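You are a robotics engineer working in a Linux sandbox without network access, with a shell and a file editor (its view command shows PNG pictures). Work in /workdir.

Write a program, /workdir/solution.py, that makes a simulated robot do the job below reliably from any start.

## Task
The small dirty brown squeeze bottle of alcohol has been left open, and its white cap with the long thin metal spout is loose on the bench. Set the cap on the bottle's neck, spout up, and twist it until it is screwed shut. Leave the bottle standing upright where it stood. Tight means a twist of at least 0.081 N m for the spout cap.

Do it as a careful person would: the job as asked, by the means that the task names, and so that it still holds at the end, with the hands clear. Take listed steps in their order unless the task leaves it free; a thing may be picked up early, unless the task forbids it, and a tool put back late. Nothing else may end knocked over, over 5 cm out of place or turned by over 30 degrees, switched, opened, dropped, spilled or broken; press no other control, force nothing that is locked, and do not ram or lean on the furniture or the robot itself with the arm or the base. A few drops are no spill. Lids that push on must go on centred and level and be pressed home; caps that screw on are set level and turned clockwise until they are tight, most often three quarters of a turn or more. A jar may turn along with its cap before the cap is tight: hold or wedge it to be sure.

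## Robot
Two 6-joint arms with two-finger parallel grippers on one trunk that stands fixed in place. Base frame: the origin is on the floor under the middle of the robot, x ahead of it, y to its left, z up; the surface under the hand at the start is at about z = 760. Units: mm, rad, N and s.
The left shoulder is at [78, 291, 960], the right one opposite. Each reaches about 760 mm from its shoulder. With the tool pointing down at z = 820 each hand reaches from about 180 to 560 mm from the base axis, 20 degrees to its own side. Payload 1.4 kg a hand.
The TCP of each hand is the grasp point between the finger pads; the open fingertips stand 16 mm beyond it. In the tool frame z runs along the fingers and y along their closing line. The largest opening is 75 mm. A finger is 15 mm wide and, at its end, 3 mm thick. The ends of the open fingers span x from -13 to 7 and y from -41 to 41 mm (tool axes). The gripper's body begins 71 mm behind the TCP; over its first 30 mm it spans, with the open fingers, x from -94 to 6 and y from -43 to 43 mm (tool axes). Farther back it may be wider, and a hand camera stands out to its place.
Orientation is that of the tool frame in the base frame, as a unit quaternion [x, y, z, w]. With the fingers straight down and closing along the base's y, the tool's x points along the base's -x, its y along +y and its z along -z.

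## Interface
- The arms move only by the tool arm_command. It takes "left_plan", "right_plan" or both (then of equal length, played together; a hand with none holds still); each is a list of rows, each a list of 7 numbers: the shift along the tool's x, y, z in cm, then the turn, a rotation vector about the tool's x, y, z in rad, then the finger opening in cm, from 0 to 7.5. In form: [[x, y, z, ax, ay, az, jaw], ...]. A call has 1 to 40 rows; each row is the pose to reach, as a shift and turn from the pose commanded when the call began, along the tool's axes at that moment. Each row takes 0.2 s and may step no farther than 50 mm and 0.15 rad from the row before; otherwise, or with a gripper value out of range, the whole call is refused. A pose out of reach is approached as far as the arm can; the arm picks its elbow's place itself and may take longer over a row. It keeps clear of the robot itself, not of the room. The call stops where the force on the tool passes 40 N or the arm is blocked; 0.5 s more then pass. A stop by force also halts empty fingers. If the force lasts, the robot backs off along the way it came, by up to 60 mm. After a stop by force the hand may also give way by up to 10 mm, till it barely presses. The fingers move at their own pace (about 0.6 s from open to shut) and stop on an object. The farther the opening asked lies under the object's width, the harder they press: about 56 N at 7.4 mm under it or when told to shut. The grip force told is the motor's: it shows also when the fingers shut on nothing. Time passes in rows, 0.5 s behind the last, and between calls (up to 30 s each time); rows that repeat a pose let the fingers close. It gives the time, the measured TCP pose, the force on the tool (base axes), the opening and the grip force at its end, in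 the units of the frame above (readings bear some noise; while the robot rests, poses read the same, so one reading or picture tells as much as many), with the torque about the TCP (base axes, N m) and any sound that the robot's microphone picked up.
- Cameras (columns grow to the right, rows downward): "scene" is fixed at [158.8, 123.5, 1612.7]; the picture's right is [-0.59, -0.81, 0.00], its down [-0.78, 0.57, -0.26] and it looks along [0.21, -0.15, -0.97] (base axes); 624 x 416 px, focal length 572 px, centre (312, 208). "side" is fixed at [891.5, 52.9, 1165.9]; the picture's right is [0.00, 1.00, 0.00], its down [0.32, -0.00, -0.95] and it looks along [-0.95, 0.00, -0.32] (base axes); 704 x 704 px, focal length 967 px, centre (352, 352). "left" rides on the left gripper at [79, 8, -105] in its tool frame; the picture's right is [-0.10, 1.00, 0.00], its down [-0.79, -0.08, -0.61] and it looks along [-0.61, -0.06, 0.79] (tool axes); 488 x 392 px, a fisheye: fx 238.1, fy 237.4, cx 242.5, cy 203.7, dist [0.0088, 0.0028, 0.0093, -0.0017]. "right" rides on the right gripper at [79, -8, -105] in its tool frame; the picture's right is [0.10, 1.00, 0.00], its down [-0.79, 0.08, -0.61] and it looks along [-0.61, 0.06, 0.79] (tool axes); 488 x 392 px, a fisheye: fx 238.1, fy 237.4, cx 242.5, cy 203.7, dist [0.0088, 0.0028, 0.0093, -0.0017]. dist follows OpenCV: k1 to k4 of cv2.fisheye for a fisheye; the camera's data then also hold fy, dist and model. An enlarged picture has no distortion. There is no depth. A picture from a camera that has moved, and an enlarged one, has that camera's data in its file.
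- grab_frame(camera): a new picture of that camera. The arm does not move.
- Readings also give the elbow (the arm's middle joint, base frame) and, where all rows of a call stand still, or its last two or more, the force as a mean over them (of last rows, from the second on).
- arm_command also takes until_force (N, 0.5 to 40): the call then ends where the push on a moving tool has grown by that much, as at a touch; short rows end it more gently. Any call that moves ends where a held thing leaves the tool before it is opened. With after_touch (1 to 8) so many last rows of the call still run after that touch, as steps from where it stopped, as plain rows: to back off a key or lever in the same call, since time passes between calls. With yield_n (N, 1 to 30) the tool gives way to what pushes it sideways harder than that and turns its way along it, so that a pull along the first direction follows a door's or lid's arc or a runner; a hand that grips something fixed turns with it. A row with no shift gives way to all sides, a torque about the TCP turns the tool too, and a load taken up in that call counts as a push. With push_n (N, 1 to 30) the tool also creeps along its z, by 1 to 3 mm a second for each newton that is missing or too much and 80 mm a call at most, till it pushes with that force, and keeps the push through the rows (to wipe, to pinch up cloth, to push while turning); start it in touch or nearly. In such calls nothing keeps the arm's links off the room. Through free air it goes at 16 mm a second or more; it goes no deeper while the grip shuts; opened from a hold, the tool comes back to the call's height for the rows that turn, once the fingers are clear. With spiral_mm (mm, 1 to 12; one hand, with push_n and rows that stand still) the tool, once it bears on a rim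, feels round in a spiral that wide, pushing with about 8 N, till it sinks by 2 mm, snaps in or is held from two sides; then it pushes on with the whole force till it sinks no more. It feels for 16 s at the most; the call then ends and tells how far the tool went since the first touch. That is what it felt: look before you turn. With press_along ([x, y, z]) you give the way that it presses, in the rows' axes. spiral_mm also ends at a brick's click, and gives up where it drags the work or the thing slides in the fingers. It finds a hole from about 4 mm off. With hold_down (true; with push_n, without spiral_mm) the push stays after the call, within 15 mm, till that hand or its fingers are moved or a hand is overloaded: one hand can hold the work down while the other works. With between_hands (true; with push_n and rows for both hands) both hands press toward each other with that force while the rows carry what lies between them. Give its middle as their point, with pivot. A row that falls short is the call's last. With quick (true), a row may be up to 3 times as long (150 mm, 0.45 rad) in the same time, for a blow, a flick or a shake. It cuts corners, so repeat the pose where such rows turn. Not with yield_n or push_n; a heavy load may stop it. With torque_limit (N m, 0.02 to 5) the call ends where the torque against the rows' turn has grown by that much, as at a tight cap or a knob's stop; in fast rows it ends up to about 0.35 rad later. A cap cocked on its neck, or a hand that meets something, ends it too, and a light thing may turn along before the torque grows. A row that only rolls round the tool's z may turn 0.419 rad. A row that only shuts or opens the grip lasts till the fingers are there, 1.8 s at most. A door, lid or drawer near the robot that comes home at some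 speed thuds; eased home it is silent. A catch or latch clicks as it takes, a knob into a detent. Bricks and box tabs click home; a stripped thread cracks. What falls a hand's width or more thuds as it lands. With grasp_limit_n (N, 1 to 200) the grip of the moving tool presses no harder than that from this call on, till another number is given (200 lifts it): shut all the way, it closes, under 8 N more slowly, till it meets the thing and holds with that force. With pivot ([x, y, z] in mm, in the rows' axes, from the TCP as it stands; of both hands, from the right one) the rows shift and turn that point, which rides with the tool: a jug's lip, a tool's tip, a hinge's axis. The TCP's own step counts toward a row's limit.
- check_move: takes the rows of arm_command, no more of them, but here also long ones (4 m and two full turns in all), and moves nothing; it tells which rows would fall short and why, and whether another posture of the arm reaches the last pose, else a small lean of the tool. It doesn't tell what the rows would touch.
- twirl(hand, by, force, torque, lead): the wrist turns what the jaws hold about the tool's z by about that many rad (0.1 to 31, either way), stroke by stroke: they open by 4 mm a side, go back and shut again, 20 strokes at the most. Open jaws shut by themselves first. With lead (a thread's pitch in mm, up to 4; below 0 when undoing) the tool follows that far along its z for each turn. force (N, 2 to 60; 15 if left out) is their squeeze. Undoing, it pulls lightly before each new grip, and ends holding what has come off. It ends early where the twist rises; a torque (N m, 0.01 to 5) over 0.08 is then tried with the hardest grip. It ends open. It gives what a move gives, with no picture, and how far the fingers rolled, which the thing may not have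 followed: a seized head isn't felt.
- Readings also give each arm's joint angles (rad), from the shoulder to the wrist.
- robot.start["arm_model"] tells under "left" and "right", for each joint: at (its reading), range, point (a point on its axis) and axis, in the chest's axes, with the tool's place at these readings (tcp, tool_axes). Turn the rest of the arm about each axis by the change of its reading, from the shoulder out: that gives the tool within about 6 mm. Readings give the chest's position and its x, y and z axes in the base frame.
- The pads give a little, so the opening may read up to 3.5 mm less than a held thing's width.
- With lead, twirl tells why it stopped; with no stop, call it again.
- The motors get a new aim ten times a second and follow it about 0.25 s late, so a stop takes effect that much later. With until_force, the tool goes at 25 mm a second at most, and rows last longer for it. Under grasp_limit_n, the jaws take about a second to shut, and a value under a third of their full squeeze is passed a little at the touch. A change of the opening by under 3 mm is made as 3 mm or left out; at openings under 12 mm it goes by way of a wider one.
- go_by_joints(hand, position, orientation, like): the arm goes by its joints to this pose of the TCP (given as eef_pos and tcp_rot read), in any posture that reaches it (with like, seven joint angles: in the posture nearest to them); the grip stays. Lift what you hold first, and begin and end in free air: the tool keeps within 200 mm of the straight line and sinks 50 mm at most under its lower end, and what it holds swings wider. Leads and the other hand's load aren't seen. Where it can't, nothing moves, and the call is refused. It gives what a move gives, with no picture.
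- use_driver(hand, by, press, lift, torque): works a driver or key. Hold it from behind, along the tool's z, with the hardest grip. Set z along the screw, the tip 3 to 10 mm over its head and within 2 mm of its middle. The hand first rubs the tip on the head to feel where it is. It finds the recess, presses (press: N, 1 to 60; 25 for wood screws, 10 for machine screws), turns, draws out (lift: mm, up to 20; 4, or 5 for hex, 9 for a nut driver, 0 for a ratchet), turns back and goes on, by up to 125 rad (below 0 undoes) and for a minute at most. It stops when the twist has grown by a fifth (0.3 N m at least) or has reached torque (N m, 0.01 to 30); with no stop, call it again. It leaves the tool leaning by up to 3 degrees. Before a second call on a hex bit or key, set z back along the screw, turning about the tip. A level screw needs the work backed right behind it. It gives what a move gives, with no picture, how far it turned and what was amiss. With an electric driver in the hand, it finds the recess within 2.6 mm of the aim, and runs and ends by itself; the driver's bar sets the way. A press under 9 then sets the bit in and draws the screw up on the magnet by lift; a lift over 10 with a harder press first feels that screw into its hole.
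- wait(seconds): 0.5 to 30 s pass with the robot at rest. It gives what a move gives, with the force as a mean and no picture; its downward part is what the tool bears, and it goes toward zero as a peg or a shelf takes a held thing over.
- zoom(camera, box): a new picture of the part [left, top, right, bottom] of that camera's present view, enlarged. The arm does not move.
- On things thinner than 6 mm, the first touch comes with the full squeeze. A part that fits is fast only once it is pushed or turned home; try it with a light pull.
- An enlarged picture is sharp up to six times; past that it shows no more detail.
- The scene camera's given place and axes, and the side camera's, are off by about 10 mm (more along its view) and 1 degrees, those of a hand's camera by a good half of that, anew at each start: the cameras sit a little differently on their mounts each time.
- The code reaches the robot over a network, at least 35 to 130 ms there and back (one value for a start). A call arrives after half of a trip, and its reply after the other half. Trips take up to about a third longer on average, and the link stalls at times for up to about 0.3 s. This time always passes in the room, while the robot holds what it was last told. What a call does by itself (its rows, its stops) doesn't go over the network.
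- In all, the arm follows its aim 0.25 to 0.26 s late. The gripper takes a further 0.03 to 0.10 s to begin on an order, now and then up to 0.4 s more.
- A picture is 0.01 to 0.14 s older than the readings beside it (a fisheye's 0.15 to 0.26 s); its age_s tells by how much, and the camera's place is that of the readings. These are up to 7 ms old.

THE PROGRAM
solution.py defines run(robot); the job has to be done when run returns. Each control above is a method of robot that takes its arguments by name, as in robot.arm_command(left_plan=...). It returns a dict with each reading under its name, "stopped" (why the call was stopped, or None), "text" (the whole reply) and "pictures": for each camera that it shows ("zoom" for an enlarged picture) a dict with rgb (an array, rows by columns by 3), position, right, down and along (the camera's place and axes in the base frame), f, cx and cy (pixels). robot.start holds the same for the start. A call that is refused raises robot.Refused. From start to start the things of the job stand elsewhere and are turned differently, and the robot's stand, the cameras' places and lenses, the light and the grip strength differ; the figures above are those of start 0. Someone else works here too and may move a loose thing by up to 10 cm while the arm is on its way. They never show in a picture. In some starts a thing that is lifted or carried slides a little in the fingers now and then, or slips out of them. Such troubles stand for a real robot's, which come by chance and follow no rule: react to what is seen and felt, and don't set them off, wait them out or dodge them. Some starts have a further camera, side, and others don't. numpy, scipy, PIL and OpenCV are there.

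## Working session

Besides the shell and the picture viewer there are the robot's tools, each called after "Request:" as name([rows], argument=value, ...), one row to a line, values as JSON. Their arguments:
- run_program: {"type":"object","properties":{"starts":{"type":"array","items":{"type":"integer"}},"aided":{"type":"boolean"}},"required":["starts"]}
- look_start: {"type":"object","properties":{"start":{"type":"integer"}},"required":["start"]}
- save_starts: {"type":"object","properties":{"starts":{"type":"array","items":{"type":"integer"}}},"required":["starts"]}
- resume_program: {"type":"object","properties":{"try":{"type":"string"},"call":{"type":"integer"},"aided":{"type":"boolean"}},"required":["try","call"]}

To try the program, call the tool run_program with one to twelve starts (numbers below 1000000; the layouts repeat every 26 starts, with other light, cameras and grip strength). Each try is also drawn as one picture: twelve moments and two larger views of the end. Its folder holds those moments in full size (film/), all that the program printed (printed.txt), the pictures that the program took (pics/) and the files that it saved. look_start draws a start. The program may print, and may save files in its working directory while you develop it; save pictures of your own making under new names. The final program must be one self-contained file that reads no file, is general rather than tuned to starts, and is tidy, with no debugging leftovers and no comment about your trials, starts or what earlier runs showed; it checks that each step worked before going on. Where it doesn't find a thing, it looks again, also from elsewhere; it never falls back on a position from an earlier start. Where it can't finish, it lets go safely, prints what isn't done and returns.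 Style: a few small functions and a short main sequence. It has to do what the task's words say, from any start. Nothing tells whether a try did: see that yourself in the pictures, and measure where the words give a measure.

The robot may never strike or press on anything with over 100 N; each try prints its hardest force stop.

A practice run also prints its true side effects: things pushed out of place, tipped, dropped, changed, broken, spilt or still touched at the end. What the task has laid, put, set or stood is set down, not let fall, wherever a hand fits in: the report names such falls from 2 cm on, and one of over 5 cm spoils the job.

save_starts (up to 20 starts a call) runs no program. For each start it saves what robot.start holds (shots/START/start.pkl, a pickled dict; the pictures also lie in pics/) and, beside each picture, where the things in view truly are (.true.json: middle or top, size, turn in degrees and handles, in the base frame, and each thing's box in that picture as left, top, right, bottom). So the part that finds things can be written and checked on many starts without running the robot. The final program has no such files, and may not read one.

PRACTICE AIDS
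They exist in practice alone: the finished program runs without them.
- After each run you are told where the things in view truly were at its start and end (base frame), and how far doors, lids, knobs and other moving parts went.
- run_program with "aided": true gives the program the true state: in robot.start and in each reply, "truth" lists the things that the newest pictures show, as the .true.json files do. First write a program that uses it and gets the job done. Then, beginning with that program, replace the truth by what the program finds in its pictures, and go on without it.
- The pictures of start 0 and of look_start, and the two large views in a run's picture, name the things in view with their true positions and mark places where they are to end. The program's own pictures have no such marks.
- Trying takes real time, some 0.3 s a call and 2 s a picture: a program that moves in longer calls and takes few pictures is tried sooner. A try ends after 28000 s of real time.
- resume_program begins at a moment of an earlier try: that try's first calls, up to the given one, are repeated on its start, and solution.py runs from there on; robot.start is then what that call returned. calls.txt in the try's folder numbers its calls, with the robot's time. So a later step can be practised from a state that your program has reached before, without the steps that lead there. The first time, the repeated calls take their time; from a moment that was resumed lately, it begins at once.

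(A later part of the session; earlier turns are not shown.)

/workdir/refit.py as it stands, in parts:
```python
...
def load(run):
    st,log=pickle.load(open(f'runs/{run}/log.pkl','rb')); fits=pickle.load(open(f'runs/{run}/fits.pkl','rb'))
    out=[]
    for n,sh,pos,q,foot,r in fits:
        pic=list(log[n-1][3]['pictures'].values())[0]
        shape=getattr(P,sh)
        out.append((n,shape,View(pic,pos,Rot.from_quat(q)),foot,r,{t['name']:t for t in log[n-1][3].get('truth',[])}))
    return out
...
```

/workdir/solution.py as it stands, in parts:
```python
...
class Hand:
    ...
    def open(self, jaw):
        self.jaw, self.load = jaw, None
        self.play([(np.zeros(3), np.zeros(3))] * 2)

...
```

Request:
run_program(starts=[1065,555019], aided=true)

```text
start 1065: the program ran to its end; ended at 324 s after 240 calls; force stops 0; side effects: none; picture: runs/051_start1065/film.png
truly, at the start (base frame, mm): alcohol squeeze bottle middle [389.0, -109.0, 802.0], turned 168.0 degrees; bottle side middle [375.0, -106.0, 797.0], slid to -0.0 (shut 0.0, open 5.0); spout cap middle [360.0, -40.0, 782.0], turned 90.0 degrees; three-wing screwdriver middle [547.0, 72.0, 822.0], turned 90.0 degrees; flat screwdriver middle [547.0, 48.0, 822.0], turned 90.0 degrees; star screwdriver middle [547.0, 24.0, 822.0], turned 90.0 degrees; screwdriver rack middle [545.0, 35.0, 794.0], turned 90.0 degrees; bottle cap middle [610.0, 165.0, 872.0], turned 30.0 degrees; customer phone middle [582.0, -158.0, 764.0], turned 88.0 degrees; alcohol refill bottle middle [610.0, 165.0, 817.0], turned 30.0 degrees; customer phone middle [585.0, -245.0, 764.0], turned 92.0 degrees; replacement battery middle [585.0, -70.0, 762.0], turned 93.0 degrees; bottle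 cap middle [640.0, 245.0, 892.0], turned 30.0 degrees; bit case lid middle [581.0, -365.0, 780.0], turned to -0.0 degrees (shut 0.0, open 110.0); bit case middle [580.0, -365.0, 769.0], turned 90.0 degrees; parts tray middle [640.0, 55.0, 767.0], turned 90.0 degrees
truly, at the end (base frame, mm): alcohol squeeze bottle middle [393.0, -110.0, 802.0], turned 163.0 degrees; spout cap middle [393.0, -110.0, 867.0], turned 160.0 degrees; bottle side middle [379.0, -106.0, 797.0], slid to -0.0 (shut 0.0, open 5.0); soldering iron middle [555.0, 333.0, 798.0], turned 90.0 degrees; iron rest middle [555.0, 360.0, 781.0], turned 90.0 degrees; bit case lid middle [581.0, -365.0, 780.0], turned to -0.0 degrees (shut 0.0, open 110.0); bit case middle [580.0, -365.0, 769.0], turned 90.0 degrees; solder reel middle [560.0, -470.0, 774.0], turned 110.0 degrees; customer phone middle [585.0, -245.0, 764.0], turned 92.0 degrees; bottle cap middle [610.0, 165.0, 872.0], turned 30.0 degrees; bottle cap middle [640.0, 245.0, 892.0], turned 30.0 degrees; three-wing screwdriver middle [547.0, 72.0, 822.0], turned 90.0 degrees; soldering iron cord middle [554.0, 542.0, 764.0]; customer phone middle [582.0, -158.0, 764.0], turned 88.0 degrees; flat screwdriver middle [547.0, 48.0, 822.0], turned 90.0 degrees; alcohol refill bottle middle [610.0, 165.0, 817.0], turned 30.0 degrees
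truly, parts that move: bottle side slides from 0 (shut) to 5 (open) mm: -0 at the start, -0 to 2.1 on the way, -0 at the end; bit case lid turns from 0 (shut) to 110 (open) degrees: -0 at the start, -0 to -0 on the way, -0 at the end
Done: the cap is screwed tight and the bottle stands where it stood.

start 555019: the program ran to its end; ended at 409 s after 306 calls; force stops 0; side effects: none; picture: runs/051_start555019/film.png
truly, at the start (base frame, mm): alcohol squeeze bottle middle [448.0, -132.0, 802.0], turned -44.0 degrees; bottle side middle [458.0, -142.0, 797.0], slid to -0.0 (shut 0.0, open 5.0); spout cap middle [410.0, 10.0, 782.0], turned 90.0 degrees; star screwdriver middle [597.0, 74.0, 822.0], turned 90.0 degrees; flat screwdriver middle [597.0, 98.0, 822.0], turned 90.0 degrees; three-wing screwdriver middle [597.0, 122.0, 822.0], turned 90.0 degrees; bit case lid middle [631.0, -315.0, 780.0], turned to -0.0 degrees (shut 0.0, open 110.0); customer phone middle [635.0, -195.0, 764.0], turned 92.0 degrees; bit case middle [630.0, -315.0, 769.0], turned 90.0 degrees; screwdriver rack middle [595.0, 85.0, 794.0], turned 90.0 degrees; customer phone middle [632.0, -108.0, 764.0], turned 88.0 degrees; solder reel middle [610.0, -420.0, 774.0], turned 110.0 degrees; jar lid middle [725.0, -290.0, 832.0], turned 100.0 degrees; replacement battery middle [635.0, -20.0, 762.0], turned 93.0 degrees; bottle cap middle [660.0, 215.0, 872.0], turned 30.0 degrees
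truly, at the end (base frame, mm): alcohol squeeze bottle middle [446.0, -126.0, 802.0], turned -46.0 degrees; spout cap middle [446.0, -126.0, 867.0], turned 157.0 degrees; bottle side middle [456.0, -136.0, 797.0], slid to -0.0 (shut 0.0, open 5.0); iron rest middle [605.0, 410.0, 781.0], turned 90.0 degrees; solder reel middle [610.0, -420.0, 774.0], turned 110.0 degrees; bottle cap middle [660.0, 215.0, 872.0], turned 30.0 degrees; three-wing screwdriver middle [597.0, 122.0, 822.0], turned 90.0 degrees; bit case lid middle [631.0, -315.0, 780.0], turned to -0.0 degrees (shut 0.0, open 110.0); bottle cap middle [690.0, 295.0, 892.0], turned 30.0 degrees; bit case middle [630.0, -315.0, 769.0], turned 90.0 degrees; flat screwdriver middle [597.0, 98.0, 822.0], turned 90.0 degrees
truly, parts that move: bottle side slides from 0 (shut) to 5 (open) mm: -0 at the start, -0 to 1.2 on the way, -0 at the end; bit case lid turns from 0 (shut) to 110 (open) degrees: -0 at the start, -0 to -0 on the way, -0 at the end
Done: the cap is screwed tight and the bottle stands where it stood.
```

```bash
cd /workdir; ls runs/050_start1065/pics | head -100 | tr '\n' ' '; ls runs/050_start1065/film; head -62 runs/050_start1065/calls.txt | awk '$4!="arm_command"' | tr '\n' ';'; cat mont.py
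```

```text
000_left.json 000_left.png 000_right.json 000_right.png 000_scene.json 000_scene.png 000_side.json 000_side.png 004_scene.json 004_scene.png 006_zoom.json 006_zoom.png 007_left.json 007_left.png 011_zoom.json 011_zoom.png 014_zoom.json 014_zoom.png 015_right.json 015_right.png 017_scene.json 017_scene.png 019_left.json 019_left.png 020_zoom.json 020_zoom.png 023_left.json 023_left.png 024_zoom.json 024_zoom.png 036_left.json 036_left.png 037_zoom.json 037_zoom.png 050_scene.json 050_scene.png 052_right.json 052_right.png 053_zoom.json 053_zoom.png 056_right.json 056_right.png 057_zoom.json 057_zoom.png 061_right.json 061_right.png 062_zoom.json 062_zoom.png 077_right.json 077_right.png 089_right.json 089_right.png 090_zoom.json 090_zoom.png 101_right.json 101_right.png 102_zoom.json 102_zoom.png 110_left.json 110_left.png 111_zoom.json 111_zoom.png 123_zoom.json 123_zoom.png 128_zoom.json 128_zoom.png 146_left.json 146_left.png 147_zoom.json 147_zoom.png 170_zoom.json 170_zoom.png 192_zoom.json 192_zoom.png 218_zoom.json 218_zoom.png 241_right.json 241_right.png 260_scene.json 260_scene.png 262_zoom.json 262_zoom.png 263_left.json 263_left.png 266_zoom.json 266_zoom.png 267_right.json 267_right.png 270_scene.json 270_scene.png 272_right.json 272_right.png 274_right.json 274_right.png 276_right.json 276_right.png 284_scene.json 284_scene.png 286_zoom.json 286_zoom.png 00_0s.png
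01_20s.png
02_53s.png
03_70s.png
04_94s.png
05_119s.png
06_164s.png
07_204s.png
08_250s.png
09_286s.png
10_340s.png
11_376s.png
3 6.8 s grab_frame;5 10.4 s zoom;6 10.6 s grab_frame;9 18.3 s zoom;11 20.0 s zoom;12 20.2 s grab_frame;14 24.5 s grab_frame;16 28.0 s grab_frame;17 28.8 s zoom;19 30.1 s grab_frame;20 30.9 s zoom;31 39.4 s grab_frame;32 40.0 s zoom;42 54.1 s grab_frame;44 57.2 s grab_frame;45 58.0 s zoom;47 59.5 s grab_frame;48 60.2 s zoom;52 63.8 s grab_frame;53 64.6 s zoom;import sys,cv2,numpy as np
def mont(files,out,cols=3,w=500,h=None):
    ims=[]
    h=h or w
    for f in files:
        im=cv2.imread(f) if isinstance(f,str) else f
        s=min(w/im.shape[1],h/im.shape[0])
        im=cv2.resize(im,None,fx=s,fy=s,interpolation=cv2.INTER_AREA if s<1 else cv2.INTER_CUBIC)
        c=np.zeros((h,w,3),np.uint8); c[:im.shape[0],:im.shape[1]]=im[:h,:w]
        if isinstance(f,str): cv2.putText(c,'/'.join(f.split('/')[-3::2]),(3,14),0,0.45,(0,255,255),1)
        ims.append(c)
    while len(ims)%cols: ims.append(np.zeros((h,w,3),np.uint8))
    cv2.imwrite(out,np.vstack([np.hstack(ims[i:i+cols]) for i in range(0,len(ims),cols)]))
if __name__=='__main__':
    w=sys.argv[3].split('x')
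    mont(sys.argv[4:],sys.argv[1],int(sys.argv[2]),int(w[0]),int(w[-1]))
```

```bash
cd /workdir; P=runs/050_start1065/pics; python3 mont.py v/a.png 4 380 $P/090_zoom.png $P/102_zoom.png $P/111_zoom.png $P/123_zoom.png $P/128_zoom.png $P/147_zoom.png $P/170_zoom.png $P/192_zoom.png $P/218_zoom.png $P/241_right.png $P/146_left.png runs/050_start1065/film/07_204s.png
```

```text
(no output)
```

View /workdir/v/a.png

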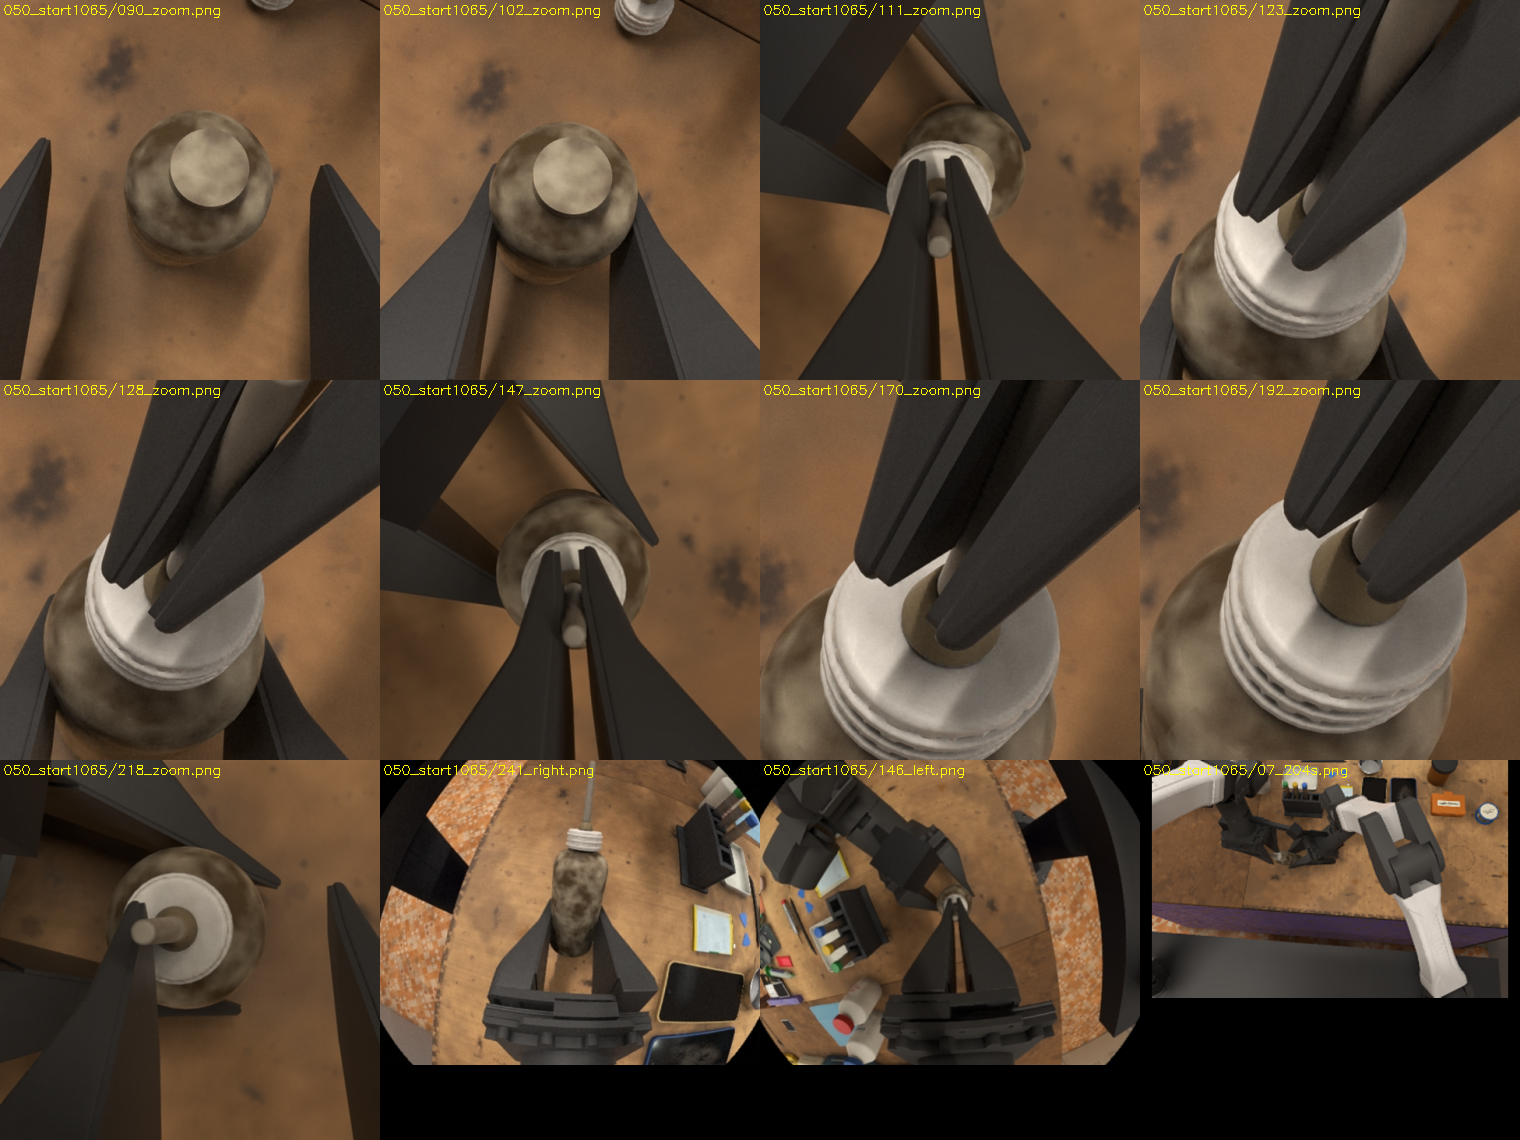

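```bash
cd /workdir; grep -h " pull " runs/0[2-5]*/trace.txt | awk '{print $3}' | sort -n | tr '\n' ' '; echo; grep " pull " runs/*/trace.txt | awk '$3>3' | cut -c1-200; cat runs/050_start555019/printed.txt; awk '$4!="arm_command"' runs/050_start555019/calls.txt | tr '\n' ';' | sed 's/ s / /g'; ls runs/050_start555019/pics | grep png | tr '\n' ' '
```

```text
0.3 1.3 1.4 1.4 1.4 1.5 1.5 1.5 1.6 1.6 1.6 1.7 1.7 1.7 1.7 1.7 1.7 1.7 1.7 1.7 1.7 1.7 1.7 1.7 1.8 1.8 1.8 1.8 1.8 1.8 1.8 1.9 1.9 1.9 1.9 1.9 1.9 1.9 1.9 1.9 1.9 1.9 1.9 1.9 2.0 2.0 2.0 2.0 2.0 2.0 2.1 2.1 2.1 2.1 2.1 2.1 2.1 2.1 2.1 2.1 2.1 2.2 2.2 2.2 2.2 2.2 2.2 2.2 2.3 2.3 2.3 2.3 2.4 2.4 2.4 2.4 2.4 2.4 2.5 2.5 2.5 2.5 2.5 2.6 2.7 2.7 2.7 2.7 2.8 2.8 2.8 2.8 2.8 3.2 4.5 6.8 7.1 7.9 10.9 11.2 13.0 14.1 15.4 15.5 18.2 18.3 18.4 20.4 
runs/023_start19/trace.txt:[101] pull 13.0 | cap 381,64,856 y69 t1 bot 384,68,760 y97 t0 s-0.0
runs/023_start21/trace.txt:[96] pull 10.9 | cap 382,53,853 y65 t2 bot 383,55,760 y-6 t1 s1.5
runs/023_start26/trace.txt:[94] pull 11.2 | cap 380,63,855 y64 t2 bot 383,64,760 y89 t1 s-0.0
runs/023_start26/trace.txt:[218] pull 14.1 | cap 379,61,856 y66 t2 bot 383,64,760 y89 t0 s-0.0
runs/023_start26/trace.txt:[337] pull 15.5 | cap 378,59,858 y67 t2 bot 382,62,760 y89 t1 s-0.0
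runs/023_start26/trace.txt:[464] pull 15.4 | cap 380,60,858 y68 t1 bot 383,63,760 y89 t0 s-0.0
runs/023_start26/trace.txt:[587] pull 18.4 | cap 381,62,861 y70 t2 bot 383,63,760 y89 t1 s-0.0
runs/023_start29/trace.txt:[196] pull 18.3 | cap 398,64,861 y71 t2 bot 402,67,760 y-144 t0 s2.3
runs/023_start29/trace.txt:[328] pull 18.2 | cap 400,68,861 y72 t1 bot 403,71,760 y-143 t1 s2.4
runs/023_start29/trace.txt:[472] pull 20.4 | cap 400,63,863 y72 t1 bot 402,67,760 y-150 t1 s1.5
runs/027_start33/trace.txt:[116] pull 7.9 | cap 420,57,857 y70 t1 bot 421,58,770 y103 t1 s-0.0
runs/028_start33/trace.txt:[116] pull 6.8 | cap 423,58,856 y72 t2 bot 424,61,768 y104 t2 s-0.0
runs/030_start29/trace.txt:[187] pull 7.1 | cap 408,82,856 y74 t1 bot 408,83,769 y174 t1 s1.5
runs/033_start29/trace.txt:[124] pull 3.2 | cap 408,85,851 y72 t1 bot 407,86,764 y-142 t1 s2.2
runs/037_start94/trace.txt:[107] pull 4.5 | cap 389,52,852 y73 t2 bot 391,53,765 y-167 t2 s2.2
Trouble: the right hand has lost its hold.
Trouble: the bottle is not where it was expected.
Trouble: the bottle is not where it was expected.
Trouble: the bottle is not where it was expected.
Trouble: the bottle is not where it was expected.
Not done: the cap is tight, but the bottle is not seen standing where it stood.
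3 6.8 grab_frame;5 10.3 zoom;6 10.5 grab_frame;9 17.6 zoom;10 17.8 grab_frame;12 22.1 grab_frame;14 25.4 grab_frame;15 26.2 zoom;17 27.8 grab_frame;18 28.6 zoom;26 35.0 grab_frame;27 35.8 zoom;37 48.9 grab_frame;39 52.2 grab_frame;40 53.2 zoom;42 55.1 grab_frame;43 56.0 zoom;50 62.0 grab_frame;51 62.8 zoom;60 76.4 grab_frame;70 85.7 grab_frame;71 86.4 zoom;83 99.9 grab_frame;84 100.7 zoom;90 109.9 grab_frame;91 110.8 zoom;98 115.5 zoom;105 120.3 zoom;119 133.5 zoom;128 147.4 zoom;135 159.0 zoom;143 172.6 zoom;150 185.0 zoom;157 197.2 zoom;170 213.4 zoom;176 224.6 zoom;183 235.5 zoom;191 249.4 zoom;200 259.9 zoom;207 271.7 zoom;216 284.4 zoom;228 303.6 grab_frame;234 309.1 grab_frame;235 309.8 zoom;247 327.1 grab_frame;262 343.4 grab_frame;264 347.0 zoom;265 347.1 grab_frame;268 354.6 zoom;269 354.7 grab_frame;271 359.0 grab_frame;273 362.3 grab_frame;274 363.3 zoom;281 370.7 grab_frame;283 374.3 zoom;284 374.5 grab_frame;287 382.1 zoom;288 382.3 grab_frame;290 386.6 grab_frame;292 390.0 grab_frame;293 391.0 zoom;300 398.4 grab_frame;302 401.9 zoom;303 402.1 grab_frame;306 409.9 zoom;307 410.1 grab_frame;309 414.4 grab_frame;311 418.0 grab_frame;312 419.0 zoom;319 426.3 grab_frame;321 429.9 zoom;322 430.1 grab_frame;325 437.4 zoom;326 437.6 grab_frame;328 441.9 grab_frame;330 445.4 grab_frame;331 446.3 zoom;000_left.png 000_right.png 000_scene.png 000_side.png 004_scene.png 006_zoom.png 007_left.png 011_zoom.png 012_right.png 015_scene.png 017_left.png 018_zoom.png 021_left.png 022_zoom.png 031_left.png 032_zoom.png 044_scene.png 046_right.png 047_zoom.png 050_right.png 051_zoom.png 059_right.png 060_zoom.png 071_right.png 083_right.png 084_zoom.png 098_right.png 099_zoom.png 106_left.png 108_zoom.png 115_zoom.png 123_zoom.png 139_zoom.png 150_zoom.png 158_zoom.png 167_zoom.png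 175_zoom.png 183_zoom.png 197_zoom.png 204_zoom.png 212_zoom.png 221_zoom.png 231_zoom.png 238_zoom.png 248_zoom.png 261_right.png 268_right.png 269_zoom.png 282_right.png 298_scene.png 300_zoom.png 301_left.png 304_zoom.png 305_right.png 307_scene.png 309_right.png 310_zoom.png 317_scene.png 319_zoom.png 320_left.png 323_zoom.png 324_right.png 326_scene.png 328_right.png 329_zoom.png 336_scene.png 338_zoom.png 339_left.png 342_zoom.png 343_right.png 345_scene.png 347_right.png 348_zoom.png 355_scene.png 357_zoom.png 358_left.png 361_zoom.png 362_right.png 364_scene.png 366_right.png 367_zoom.png 
```

View /workdir/runs/050_start555019/film.png

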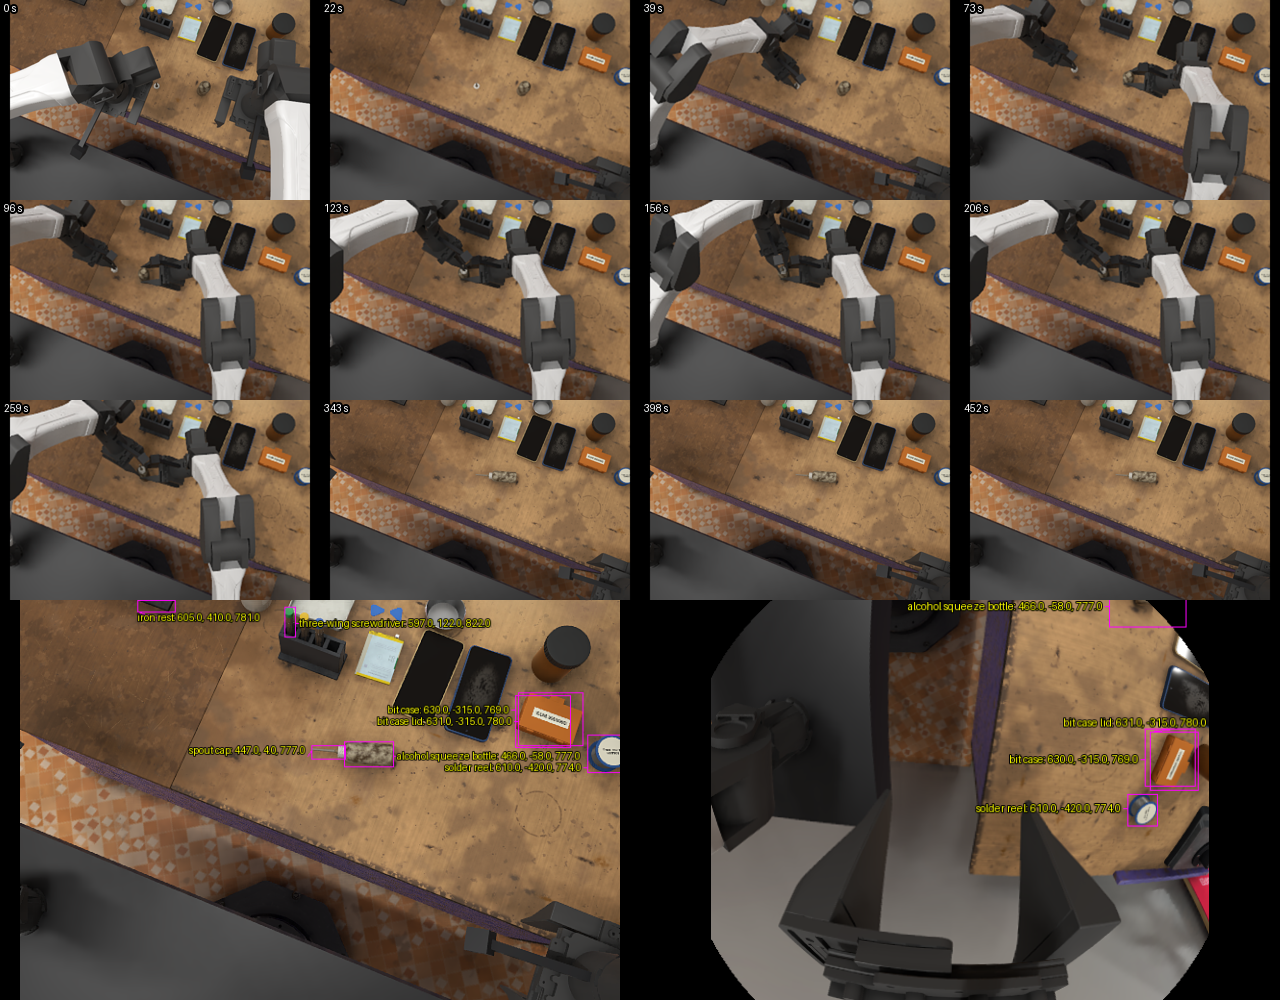

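```bash
cd /workdir; P=runs/050_start555019/pics; python3 mont.py v/a.png 3 500x410 $P/248_zoom.png $P/261_right.png $P/268_right.png $P/269_zoom.png $P/282_right.png $P/071_right.png; sed -n 216,262p runs/050_start555019/calls.txt | tr '\n' ';'
```

```text
216 284.4 s zoom;217 285.4 s arm_command;218 286.1 s arm_command;219 286.9 s arm_command;220 289.2 s arm_command;221 294.4 s arm_command;222 295.6 s arm_command;223 296.7 s arm_command;224 297.9 s arm_command;225 299.1 s arm_command;226 300.8 s arm_command;227 303.6 s arm_command;228 303.6 s grab_frame;229 305.1 s arm_command;230 305.9 s arm_command;231 306.6 s arm_command;232 307.4 s arm_command;233 309.0 s arm_command;234 309.1 s grab_frame;235 309.8 s zoom;236 310.8 s arm_command;237 311.6 s arm_command;238 312.4 s arm_command;239 314.9 s arm_command;240 317.3 s arm_command;241 318.2 s arm_command;242 320.0 s arm_command;243 321.8 s arm_command;244 323.5 s arm_command;245 325.5 s arm_command;246 327.0 s arm_command;247 327.1 s grab_frame;248 328.6 s arm_command;249 329.4 s arm_command;250 330.1 s arm_command;251 330.9 s arm_command;252 331.6 s arm_command;253 332.1 s arm_command;254 334.1 s arm_command;255 335.0 s arm_command;256 335.8 s arm_command;257 337.1 s arm_command;258 339.3 s arm_command;259 341.9 s arm_command;260 342.6 s arm_command;261 343.4 s arm_command;262 343.4 s grab_frame;
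```

View /workdir/v/a.png

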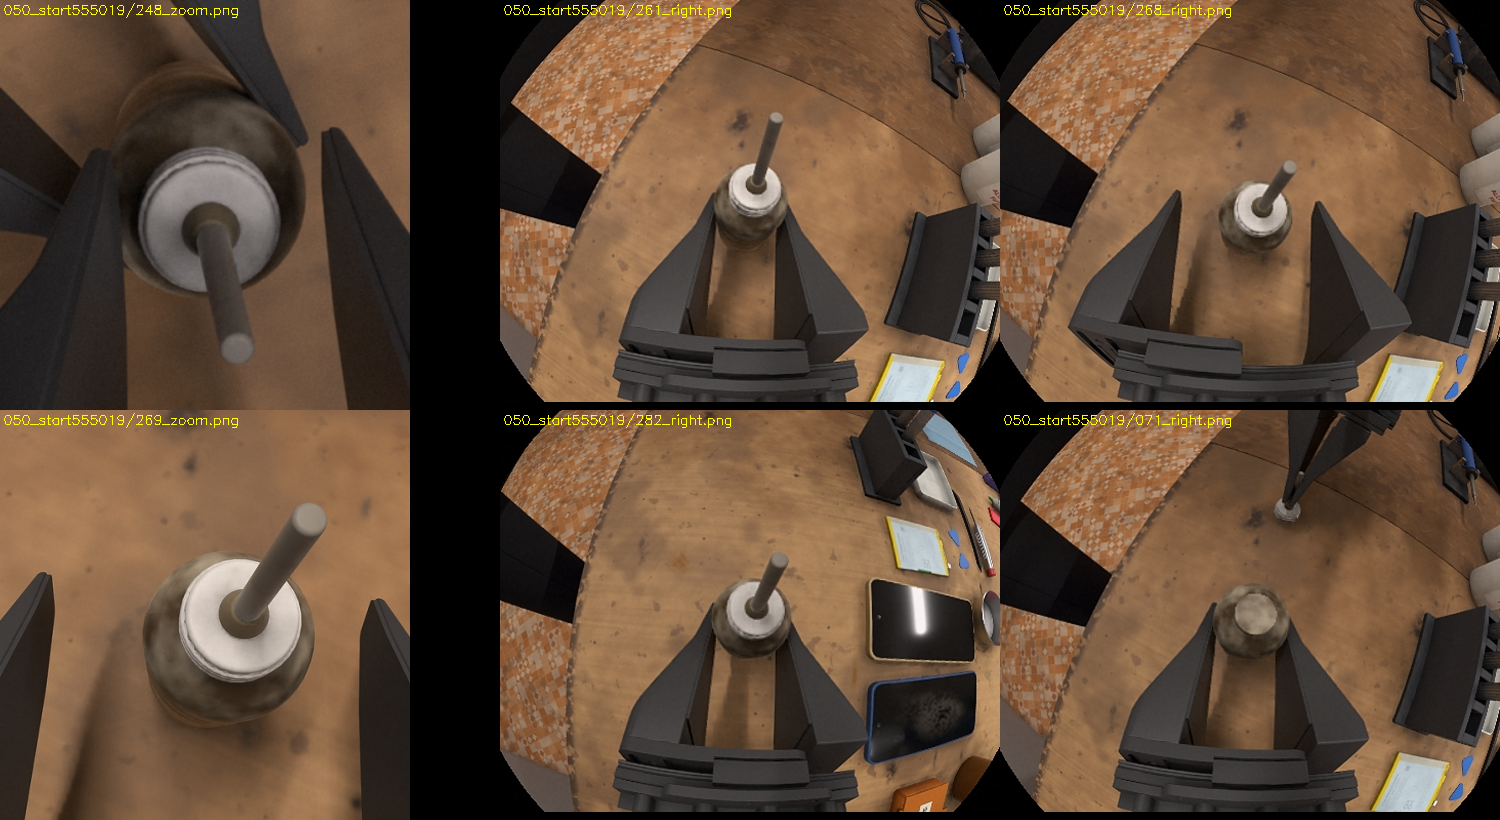

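```bash
cd /workdir; cat > dev/probe2.py <<'E'
def show(r):
    for t in r.get('truth', []):
        if t['name'] in ('spout cap', 'alcohol squeeze bottle', 'bottle side'):
            print(t['name'], t['centre'], t.get('foot_top_z'), 'yaw',t.get('yaw'),'tilt',t.get('tilt'), t.get('now'))
def run(robot):
    print('\n'.join(l for l in robot.start['text'].split('\n') if not l.startswith(('chest','left_j','right_j','left_el','right_el')))[:1200])
    show(robot.start)
    print('--'); show(robot.grab_frame(camera='right'))
    robot.wait(seconds=1.5)
    print('--'); show(robot.grab_frame(camera='right'))
E
cp dev/probe2.py solution.py
```

```text
(no output)
```

Request:
resume_program(try="050_start555019", call=252, aided=true)

```text
start 555019: the program ran to its end; ended at 334 s after 3 calls; force stops 0; side effects: alcohol bottle tipped; alcohol bottle was pushed out of place; picture: runs/052_start555019/film.png
truly, at the start (base frame, mm): alcohol squeeze bottle middle [448.0, -132.0, 802.0], turned -44.0 degrees; bottle side middle [458.0, -142.0, 797.0], slid to -0.0 (shut 0.0, open 5.0); spout cap middle [410.0, 10.0, 782.0], turned 90.0 degrees; star screwdriver middle [597.0, 74.0, 822.0], turned 90.0 degrees; flat screwdriver middle [597.0, 98.0, 822.0], turned 90.0 degrees; three-wing screwdriver middle [597.0, 122.0, 822.0], turned 90.0 degrees; bit case lid middle [631.0, -315.0, 780.0], turned to -0.0 degrees (shut 0.0, open 110.0); customer phone middle [635.0, -195.0, 764.0], turned 92.0 degrees; bit case middle [630.0, -315.0, 769.0], turned 90.0 degrees; screwdriver rack middle [595.0, 85.0, 794.0], turned 90.0 degrees; customer phone middle [632.0, -108.0, 764.0], turned 88.0 degrees; solder reel middle [610.0, -420.0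, 774.0], turned 110.0 degrees; jar lid middle [725.0, -290.0, 832.0], turned 100.0 degrees; replacement battery middle [635.0, -20.0, 762.0], turned 93.0 degrees; bottle cap middle [660.0, 215.0, 872.0], turned 30.0 degrees
truly, at the end (base frame, mm): alcohol squeeze bottle middle [537.0, -13.0, 777.0], turned 25.0 degrees; bottle side middle [547.0, -13.0, 789.0], slid to -0.0 (shut 0.0, open 5.0); spout cap middle [510.0, 46.0, 777.0], turned -155.0 degrees; customer phone middle [632.0, -108.0, 764.0], turned 88.0 degrees; customer phone middle [635.0, -195.0, 764.0], turned 92.0 degrees; replacement battery middle [635.0, -20.0, 762.0], turned 93.0 degrees; bit case lid middle [631.0, -315.0, 780.0], turned to -0.0 degrees (shut 0.0, open 110.0); bit case middle [630.0, -315.0, 769.0], turned 90.0 degrees; star screwdriver middle [597.0, 74.0, 822.0], turned 90.0 degrees; screwdriver rack middle [595.0, 85.0, 794.0], turned 90.0 degrees; flat screwdriver middle [597.0, 98.0, 822.0], turned 90.0 degrees; three-wing screwdriver middle [597.0, 122.0, 822.0], turned 90.0 degrees; opening pick middle [721.0, -21.0, 761.0], turned 130.0 degrees; steel dish middle [745.0, -95.0, 771.0], turned 90.0 degrees; opening pick middle [716.0, 13.0, 761.0], turned -160.0 degrees; jar lid middle [725.0, -290.0, 832.0], turned 100.0 degrees
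truly, parts that move: bottle side slides from 0 (shut) to 5 (open) mm: -0 at the start, -0 to 1.1 on the way, -0 at the end; bit case lid turns from 0 (shut) to 110 (open) degrees: -0 at the start, -0 to -0 on the way, -0 at the end
clock: 331.6
left_eef_pos: [273.7, 351.4, 988.0]
left_tcp_rot: [-0.702, 0.712, 0.013, -0.026]
left_contact_force: [1.0, -1.3, 0.0]
left_torque: [0.02, 0.0, 0.02]
left_finger_gap: 74.9
left_grip_force: 0.0
right_eef_pos: [446.6, -137.7, 817.7]
right_tcp_rot: [0.656, 0.64, 0.297, -0.269]
right_contact_force: [-1.3, 0.7, 2.0]
right_torque: [-0.12, 0.1, -0.05]
right_finger_gap: 34.6
right_grip_force: 0.2
right joints allow a turn about the tool's z of: [0.349, -3.84]
alcohol squeeze bottle [447.0, -131.0, 802.0] [760.0, 845.0] yaw -55.0 tilt 1 None
bottle side [455.0, -142.0, 798.0] None yaw None tilt None -0.0
spout cap [446.0, -131.0, 867.0] [844.0, 890.0] yaw 152.0 tilt 1 None
--
alcohol squeeze bottle [447.0, -129.0, 803.0] [760.0, 846.0] yaw -57.0 tilt 4 None
bottle side [455.0, -140.0, 799.0] None yaw None tilt None 0.4
spout cap [445.0, -125.0, 868.0] [845.0, 891.0] yaw 151.0 tilt 4 None
--
alcohol squeeze bottle [537.0, -13.0, 777.0] [753.0, 802.0] yaw 25.0 tilt 90 None
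bottle side [547.0, -14.0, 789.0] None yaw None tilt None -0.0
spout cap [510.0, 46.0, 777.0] [765.0, 790.0] yaw -155.0 tilt 90 None
```

Request:
resume_program(try="050_start555019", call=253, aided=true)

```text
start 555019: the program ran to its end; ended at 336 s after 3 calls; force stops 0; side effects: alcohol bottle is still touched; bottle wall is still touched; picture: runs/053_start555019/film.png
truly, at the start (base frame, mm): alcohol squeeze bottle middle [448.0, -132.0, 802.0], turned -44.0 degrees; bottle side middle [458.0, -142.0, 797.0], slid to -0.0 (shut 0.0, open 5.0); spout cap middle [410.0, 10.0, 782.0], turned 90.0 degrees; star screwdriver middle [597.0, 74.0, 822.0], turned 90.0 degrees; flat screwdriver middle [597.0, 98.0, 822.0], turned 90.0 degrees; three-wing screwdriver middle [597.0, 122.0, 822.0], turned 90.0 degrees; bit case lid middle [631.0, -315.0, 780.0], turned to -0.0 degrees (shut 0.0, open 110.0); customer phone middle [635.0, -195.0, 764.0], turned 92.0 degrees; bit case middle [630.0, -315.0, 769.0], turned 90.0 degrees; screwdriver rack middle [595.0, 85.0, 794.0], turned 90.0 degrees; customer phone middle [632.0, -108.0, 764.0], turned 88.0 degrees; solder reel middle [610.0, -420.0, 774.0], turned 110.0 degrees; jar lid middle [725.0, -290.0, 832.0], turned 100.0 degrees; replacement battery middle [635.0, -20.0, 762.0], turned 93.0 degrees; bottle cap middle [660.0, 215.0, 872.0], turned 30.0 degrees
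truly, at the end (base frame, mm): alcohol squeeze bottle middle [446.0, -134.0, 813.0], turned -55.0 degrees; spout cap middle [444.0, -135.0, 878.0], turned 153.0 degrees; customer phone middle [632.0, -108.0, 764.0], turned 88.0 degrees; customer phone middle [635.0, -195.0, 764.0], turned 92.0 degrees; replacement battery middle [635.0, -20.0, 762.0], turned 93.0 degrees; bit case lid middle [631.0, -315.0, 780.0], turned to -0.0 degrees (shut 0.0, open 110.0); bit case middle [630.0, -315.0, 769.0], turned 90.0 degrees; star screwdriver middle [597.0, 74.0, 822.0], turned 90.0 degrees; screwdriver rack middle [595.0, 85.0, 794.0], turned 90.0 degrees; flat screwdriver middle [597.0, 98.0, 822.0], turned 90.0 degrees; three-wing screwdriver middle [597.0, 122.0, 822.0], turned 90.0 degrees; opening pick middle [721.0, -21.0, 761.0], turned 130.0 degrees; steel dish middle [745.0, -95.0, 771.0], turned 90.0 degrees; opening pick middle [716.0, 13.0, 761.0], turned -160.0 degrees; jar lid middle [725.0, -290.0, 832.0], turned 100.0 degrees; waste solvent jar middle [725.0, -290.0, 797.0], turned 100.0 degrees
truly, parts that move: bottle side slides from 0 (shut) to 5 (open) mm: -0 at the start, -0 to -0 on the way, -0 at the end; bit case lid turns from 0 (shut) to 110 (open) degrees: -0 at the start, -0 to -0 on the way, -0 at the end
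clock: 333.6
left_eef_pos: [273.6, 351.4, 988.0]
left_tcp_rot: [-0.702, 0.712, 0.013, -0.026]
left_contact_force: [1.0, -1.3, 0.0]
left_mean force: [1.3, 0.16, 0.25]
left_torque: [0.0, -0.08, 0.0]
left_finger_gap: 74.9
left_grip_force: 0.1
right_eef_pos: [445.8, -137.9, 817.2]
right_tcp_rot: [0.656, 0.639, 0.296, -0.27]
right_contact_force: [0.0, 1.1, 1.0]
right_mean force: [-0.01, 0.49, 1.02]
right_torque: [-0.03, 0.06, -0.05]
right_finger_gap: 33.8
right_grip_force: 14.3
right joints allow a turn about the tool's z of: [0.349, -3.84]
alcohol squeeze bottle [446.0, -134.0, 813.0] [771.0, 856.0] yaw -55.0 tilt 2 None
spout cap [444.0, -135.0, 878.0] [855.0, 901.0] yaw 153.0 tilt 2 None
--
alcohol squeeze bottle [446.0, -134.0, 813.0] [771.0, 856.0] yaw -55.0 tilt 2 None
spout cap [444.0, -135.0, 878.0] [855.0, 901.0] yaw 153.0 tilt 2 None
--
alcohol squeeze bottle [446.0, -134.0, 813.0] [771.0, 856.0] yaw -55.0 tilt 2 None
spout cap [444.0, -135.0, 878.0] [855.0, 901.0] yaw 153.0 tilt 2 None
```

Request:
resume_program(try="050_start555019", call=254, aided=true)

```text
start 555019: the program ran to its end; ended at 338 s after 3 calls; force stops 0; side effects: alcohol bottle is still touched; bottle wall is still touched; picture: runs/054_start555019/film.png
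truly, at the start (base frame, mm): alcohol squeeze bottle middle [448.0, -132.0, 802.0], turned -44.0 degrees; bottle side middle [458.0, -142.0, 797.0], slid to -0.0 (shut 0.0, open 5.0); spout cap middle [410.0, 10.0, 782.0], turned 90.0 degrees; star screwdriver middle [597.0, 74.0, 822.0], turned 90.0 degrees; flat screwdriver middle [597.0, 98.0, 822.0], turned 90.0 degrees; three-wing screwdriver middle [597.0, 122.0, 822.0], turned 90.0 degrees; bit case lid middle [631.0, -315.0, 780.0], turned to -0.0 degrees (shut 0.0, open 110.0); customer phone middle [635.0, -195.0, 764.0], turned 92.0 degrees; bit case middle [630.0, -315.0, 769.0], turned 90.0 degrees; screwdriver rack middle [595.0, 85.0, 794.0], turned 90.0 degrees; customer phone middle [632.0, -108.0, 764.0], turned 88.0 degrees; solder reel middle [610.0, -420.0, 774.0], turned 110.0 degrees; jar lid middle [725.0, -290.0, 832.0], turned 100.0 degrees; replacement battery middle [635.0, -20.0, 762.0], turned 93.0 degrees; bottle cap middle [660.0, 215.0, 872.0], turned 30.0 degrees
truly, at the end (base frame, mm): alcohol squeeze bottle middle [447.0, -135.0, 813.0], turned -55.0 degrees; spout cap middle [444.0, -136.0, 878.0], turned 153.0 degrees; customer phone middle [632.0, -108.0, 764.0], turned 88.0 degrees; customer phone middle [635.0, -195.0, 764.0], turned 92.0 degrees; replacement battery middle [635.0, -20.0, 762.0], turned 93.0 degrees; bit case lid middle [631.0, -315.0, 780.0], turned to -0.0 degrees (shut 0.0, open 110.0); bit case middle [630.0, -315.0, 769.0], turned 90.0 degrees; star screwdriver middle [597.0, 74.0, 822.0], turned 90.0 degrees; screwdriver rack middle [595.0, 85.0, 794.0], turned 90.0 degrees; flat screwdriver middle [597.0, 98.0, 822.0], turned 90.0 degrees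; three-wing screwdriver middle [597.0, 122.0, 822.0], turned 90.0 degrees; opening pick middle [721.0, -21.0, 761.0], turned 130.0 degrees; steel dish middle [745.0, -95.0, 771.0], turned 90.0 degrees; opening pick middle [716.0, 13.0, 761.0], turned -160.0 degrees; jar lid middle [725.0, -290.0, 832.0], turned 100.0 degrees; waste solvent jar middle [725.0, -290.0, 797.0], turned 100.0 degrees
truly, parts that move: bottle side slides from 0 (shut) to 5 (open) mm: -0 at the start, -0 to -0 on the way, -0 at the end; bit case lid turns from 0 (shut) to 110 (open) degrees: -0 at the start, -0 to -0 on the way, -0 at the end
clock: 335.6
left_eef_pos: [273.6, 351.4, 988.0]
left_tcp_rot: [-0.702, 0.712, 0.013, -0.026]
left_contact_force: [0.9, -1.3, 0.0]
left_mean force: [1.27, 0.16, 0.23]
left_torque: [0.0, -0.08, 0.0]
left_finger_gap: 74.9
left_grip_force: 0.1
right_eef_pos: [446.1, -138.5, 817.1]
right_tcp_rot: [0.657, 0.639, 0.297, -0.269]
right_contact_force: [0.3, 1.0, 0.9]
right_mean force: [0.43, 0.46, 0.86]
right_torque: [-0.03, 0.06, -0.05]
right_finger_gap: 33.8
right_grip_force: 11.2
right joints allow a turn about the tool's z of: [0.349, -3.84]
alcohol squeeze bottle [447.0, -135.0, 813.0] [771.0, 856.0] yaw -55.0 tilt 2 None
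spout cap [444.0, -136.0, 878.0] [855.0, 901.0] yaw 153.0 tilt 2 None
--
alcohol squeeze bottle [447.0, -135.0, 813.0] [771.0, 856.0] yaw -55.0 tilt 2 None
spout cap [444.0, -136.0, 878.0] [855.0, 901.0] yaw 153.0 tilt 2 None
--
alcohol squeeze bottle [447.0, -135.0, 813.0] [771.0, 856.0] yaw -55.0 tilt 2 None
spout cap [444.0, -136.0, 878.0] [855.0, 901.0] yaw 153.0 tilt 2 None
```

```bash
cd /workdir; cat > dev/probe2.py <<'E'
def show(r):
    s=f"{r['clock']} R {r['right_eef_pos']} gap {r['right_finger_gap']} F {r['right_grip_force']} " if 'clock' in r else ''
    for t in r.get('truth', []):
        if t['name'] in ('spout cap', 'alcohol squeeze bottle', 'bottle side'):
            s+=f" | {t['name'][:6]} {t['centre']} {t.get('foot_top_z')} y{t.get('yaw')} t{t.get('tilt')} {t.get('now')}"
    print(s)
def run(robot):
    show(robot.start)
    for k in range(8): show(robot.grab_frame(camera='right'))
E
cp dev/probe2.py solution.py; python3 - <<'E'
import json,glob
for f in sorted(glob.glob('shots/43/pics/*right*.true.json')+glob.glob('shots/43/pics/*side*.true.json'))[:2]:
    for t in json.load(open(f)) if isinstance(json.load(open(f)),list) else json.load(open(f)).get('things',[]):
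        if t['name'] in ('spout cap', 'alcohol squeeze bottle', 'bottle side'): print(t)
E
cat slips.py; cat notes.py | head -50
```

```text
{'name': 'alcohol squeeze bottle', 'centre': [412.0, -9.0, 802.0], 'size': [35.0, 35.0, 84.0], 'yaw': 125.0, 'tilt': 0, 'foot_top_z': [760.0, 844.0], 'box': [260, 178, 287, 221]}
{'name': 'bottle side', 'centre': [404.0, 3.0, 797.0], 'handles': [[402.0, 6.0, 797.0]], 'moves': 'slides', 'axis': [0.57, -0.82, 0.0], 'now': -0.0, 'shut_open': [0.0, 5.0], 'box': [275, 182, 287, 206]}
{'name': 'spout cap', 'centre': [360.0, 10.0, 782.0], 'size': [20.0, 19.0, 45.0], 'yaw': 90.0, 'tilt': 0, 'foot_top_z': [760.0, 805.0], 'box': [280, 156, 291, 177]}
{'name': 'alcohol squeeze bottle', 'centre': [412.0, -9.0, 802.0], 'size': [35.0, 35.0, 84.0], 'yaw': 125.0, 'tilt': 0, 'foot_top_z': [760.0, 844.0], 'box': [292, 590, 351, 704]}
{'name': 'bottle side', 'centre': [404.0, 3.0, 797.0], 'handles': [[402.0, 6.0, 797.0]], 'moves': 'slides', 'axis': [0.57, -0.82, 0.0], 'now': -0.0, 'shut_open': [0.0, 5.0]}
{'name': 'spout cap', 'centre': [360.0, 10.0, 782.0], 'size': [20.0, 19.0, 45.0], 'yaw': 90.0, 'tilt': 0, 'foot_top_z': [760.0, 805.0], 'box': [340, 602, 357, 668]}
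import pickle,sys,glob,numpy as np
from scipy.spatial.transform import Rotation as Rot
np.set_printoptions(precision=1,suppress=True,linewidth=200)
for d in sorted(sum([glob.glob(f'runs/{a}*') for a in sys.argv[1:]],[])):
    if not glob.glob(d+'/log.pkl'): continue
    st,log=pickle.load(open(d+'/log.pkl','rb')); R=dict(st); out=[]; prev={}
    for i,(n,t,k,r,_) in enumerate(log):
        R.update(r)
        if n!='arm_command': continue
        T={t['name']:t for t in r.get('truth',[])}
        for h,nm,ok in (('left','spout cap',lambda g:g<8),('right','alcohol squeeze bottle',lambda g:28<g<37)):
            g,F=R[h+'_finger_gap'],R[h+'_grip_force']
            if nm in T and ok(g):
                z=R[h+'_eef_pos'][2]-T[nm]['foot_top_z'][0]
                if h in prev and h+'_plan' in k and abs(z-prev[h][0])>4.5: out.append(f'{i+1}:{h[0]} dz {z-prev[h][0]:.0f}')
                if h in prev and F<0.72*prev[h][1]: out.append(f'{i+1}:{h[0]} F {prev[h][1]}->{F}')
                prev[h]=(z,F)
            elif h in prev and (not ok(g)): 
                p=k.get(h+'_plan')
                del prev[h]
    if out: print(d[5:],out)
import pickle,sys
st,log=pickle.load(open(sys.argv[1]+'/log.pkl','rb'))
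for i,(n,t,k,r,_) in enumerate(log):
    if n not in('zoom','grab_frame'):
        L=[l for l in r['text'].split('\n') if not any(l.startswith(x) for x in ('clock','left_','right_','chest','left joints','right joints'))]
        if L: print(i+1,n,t,L)
```

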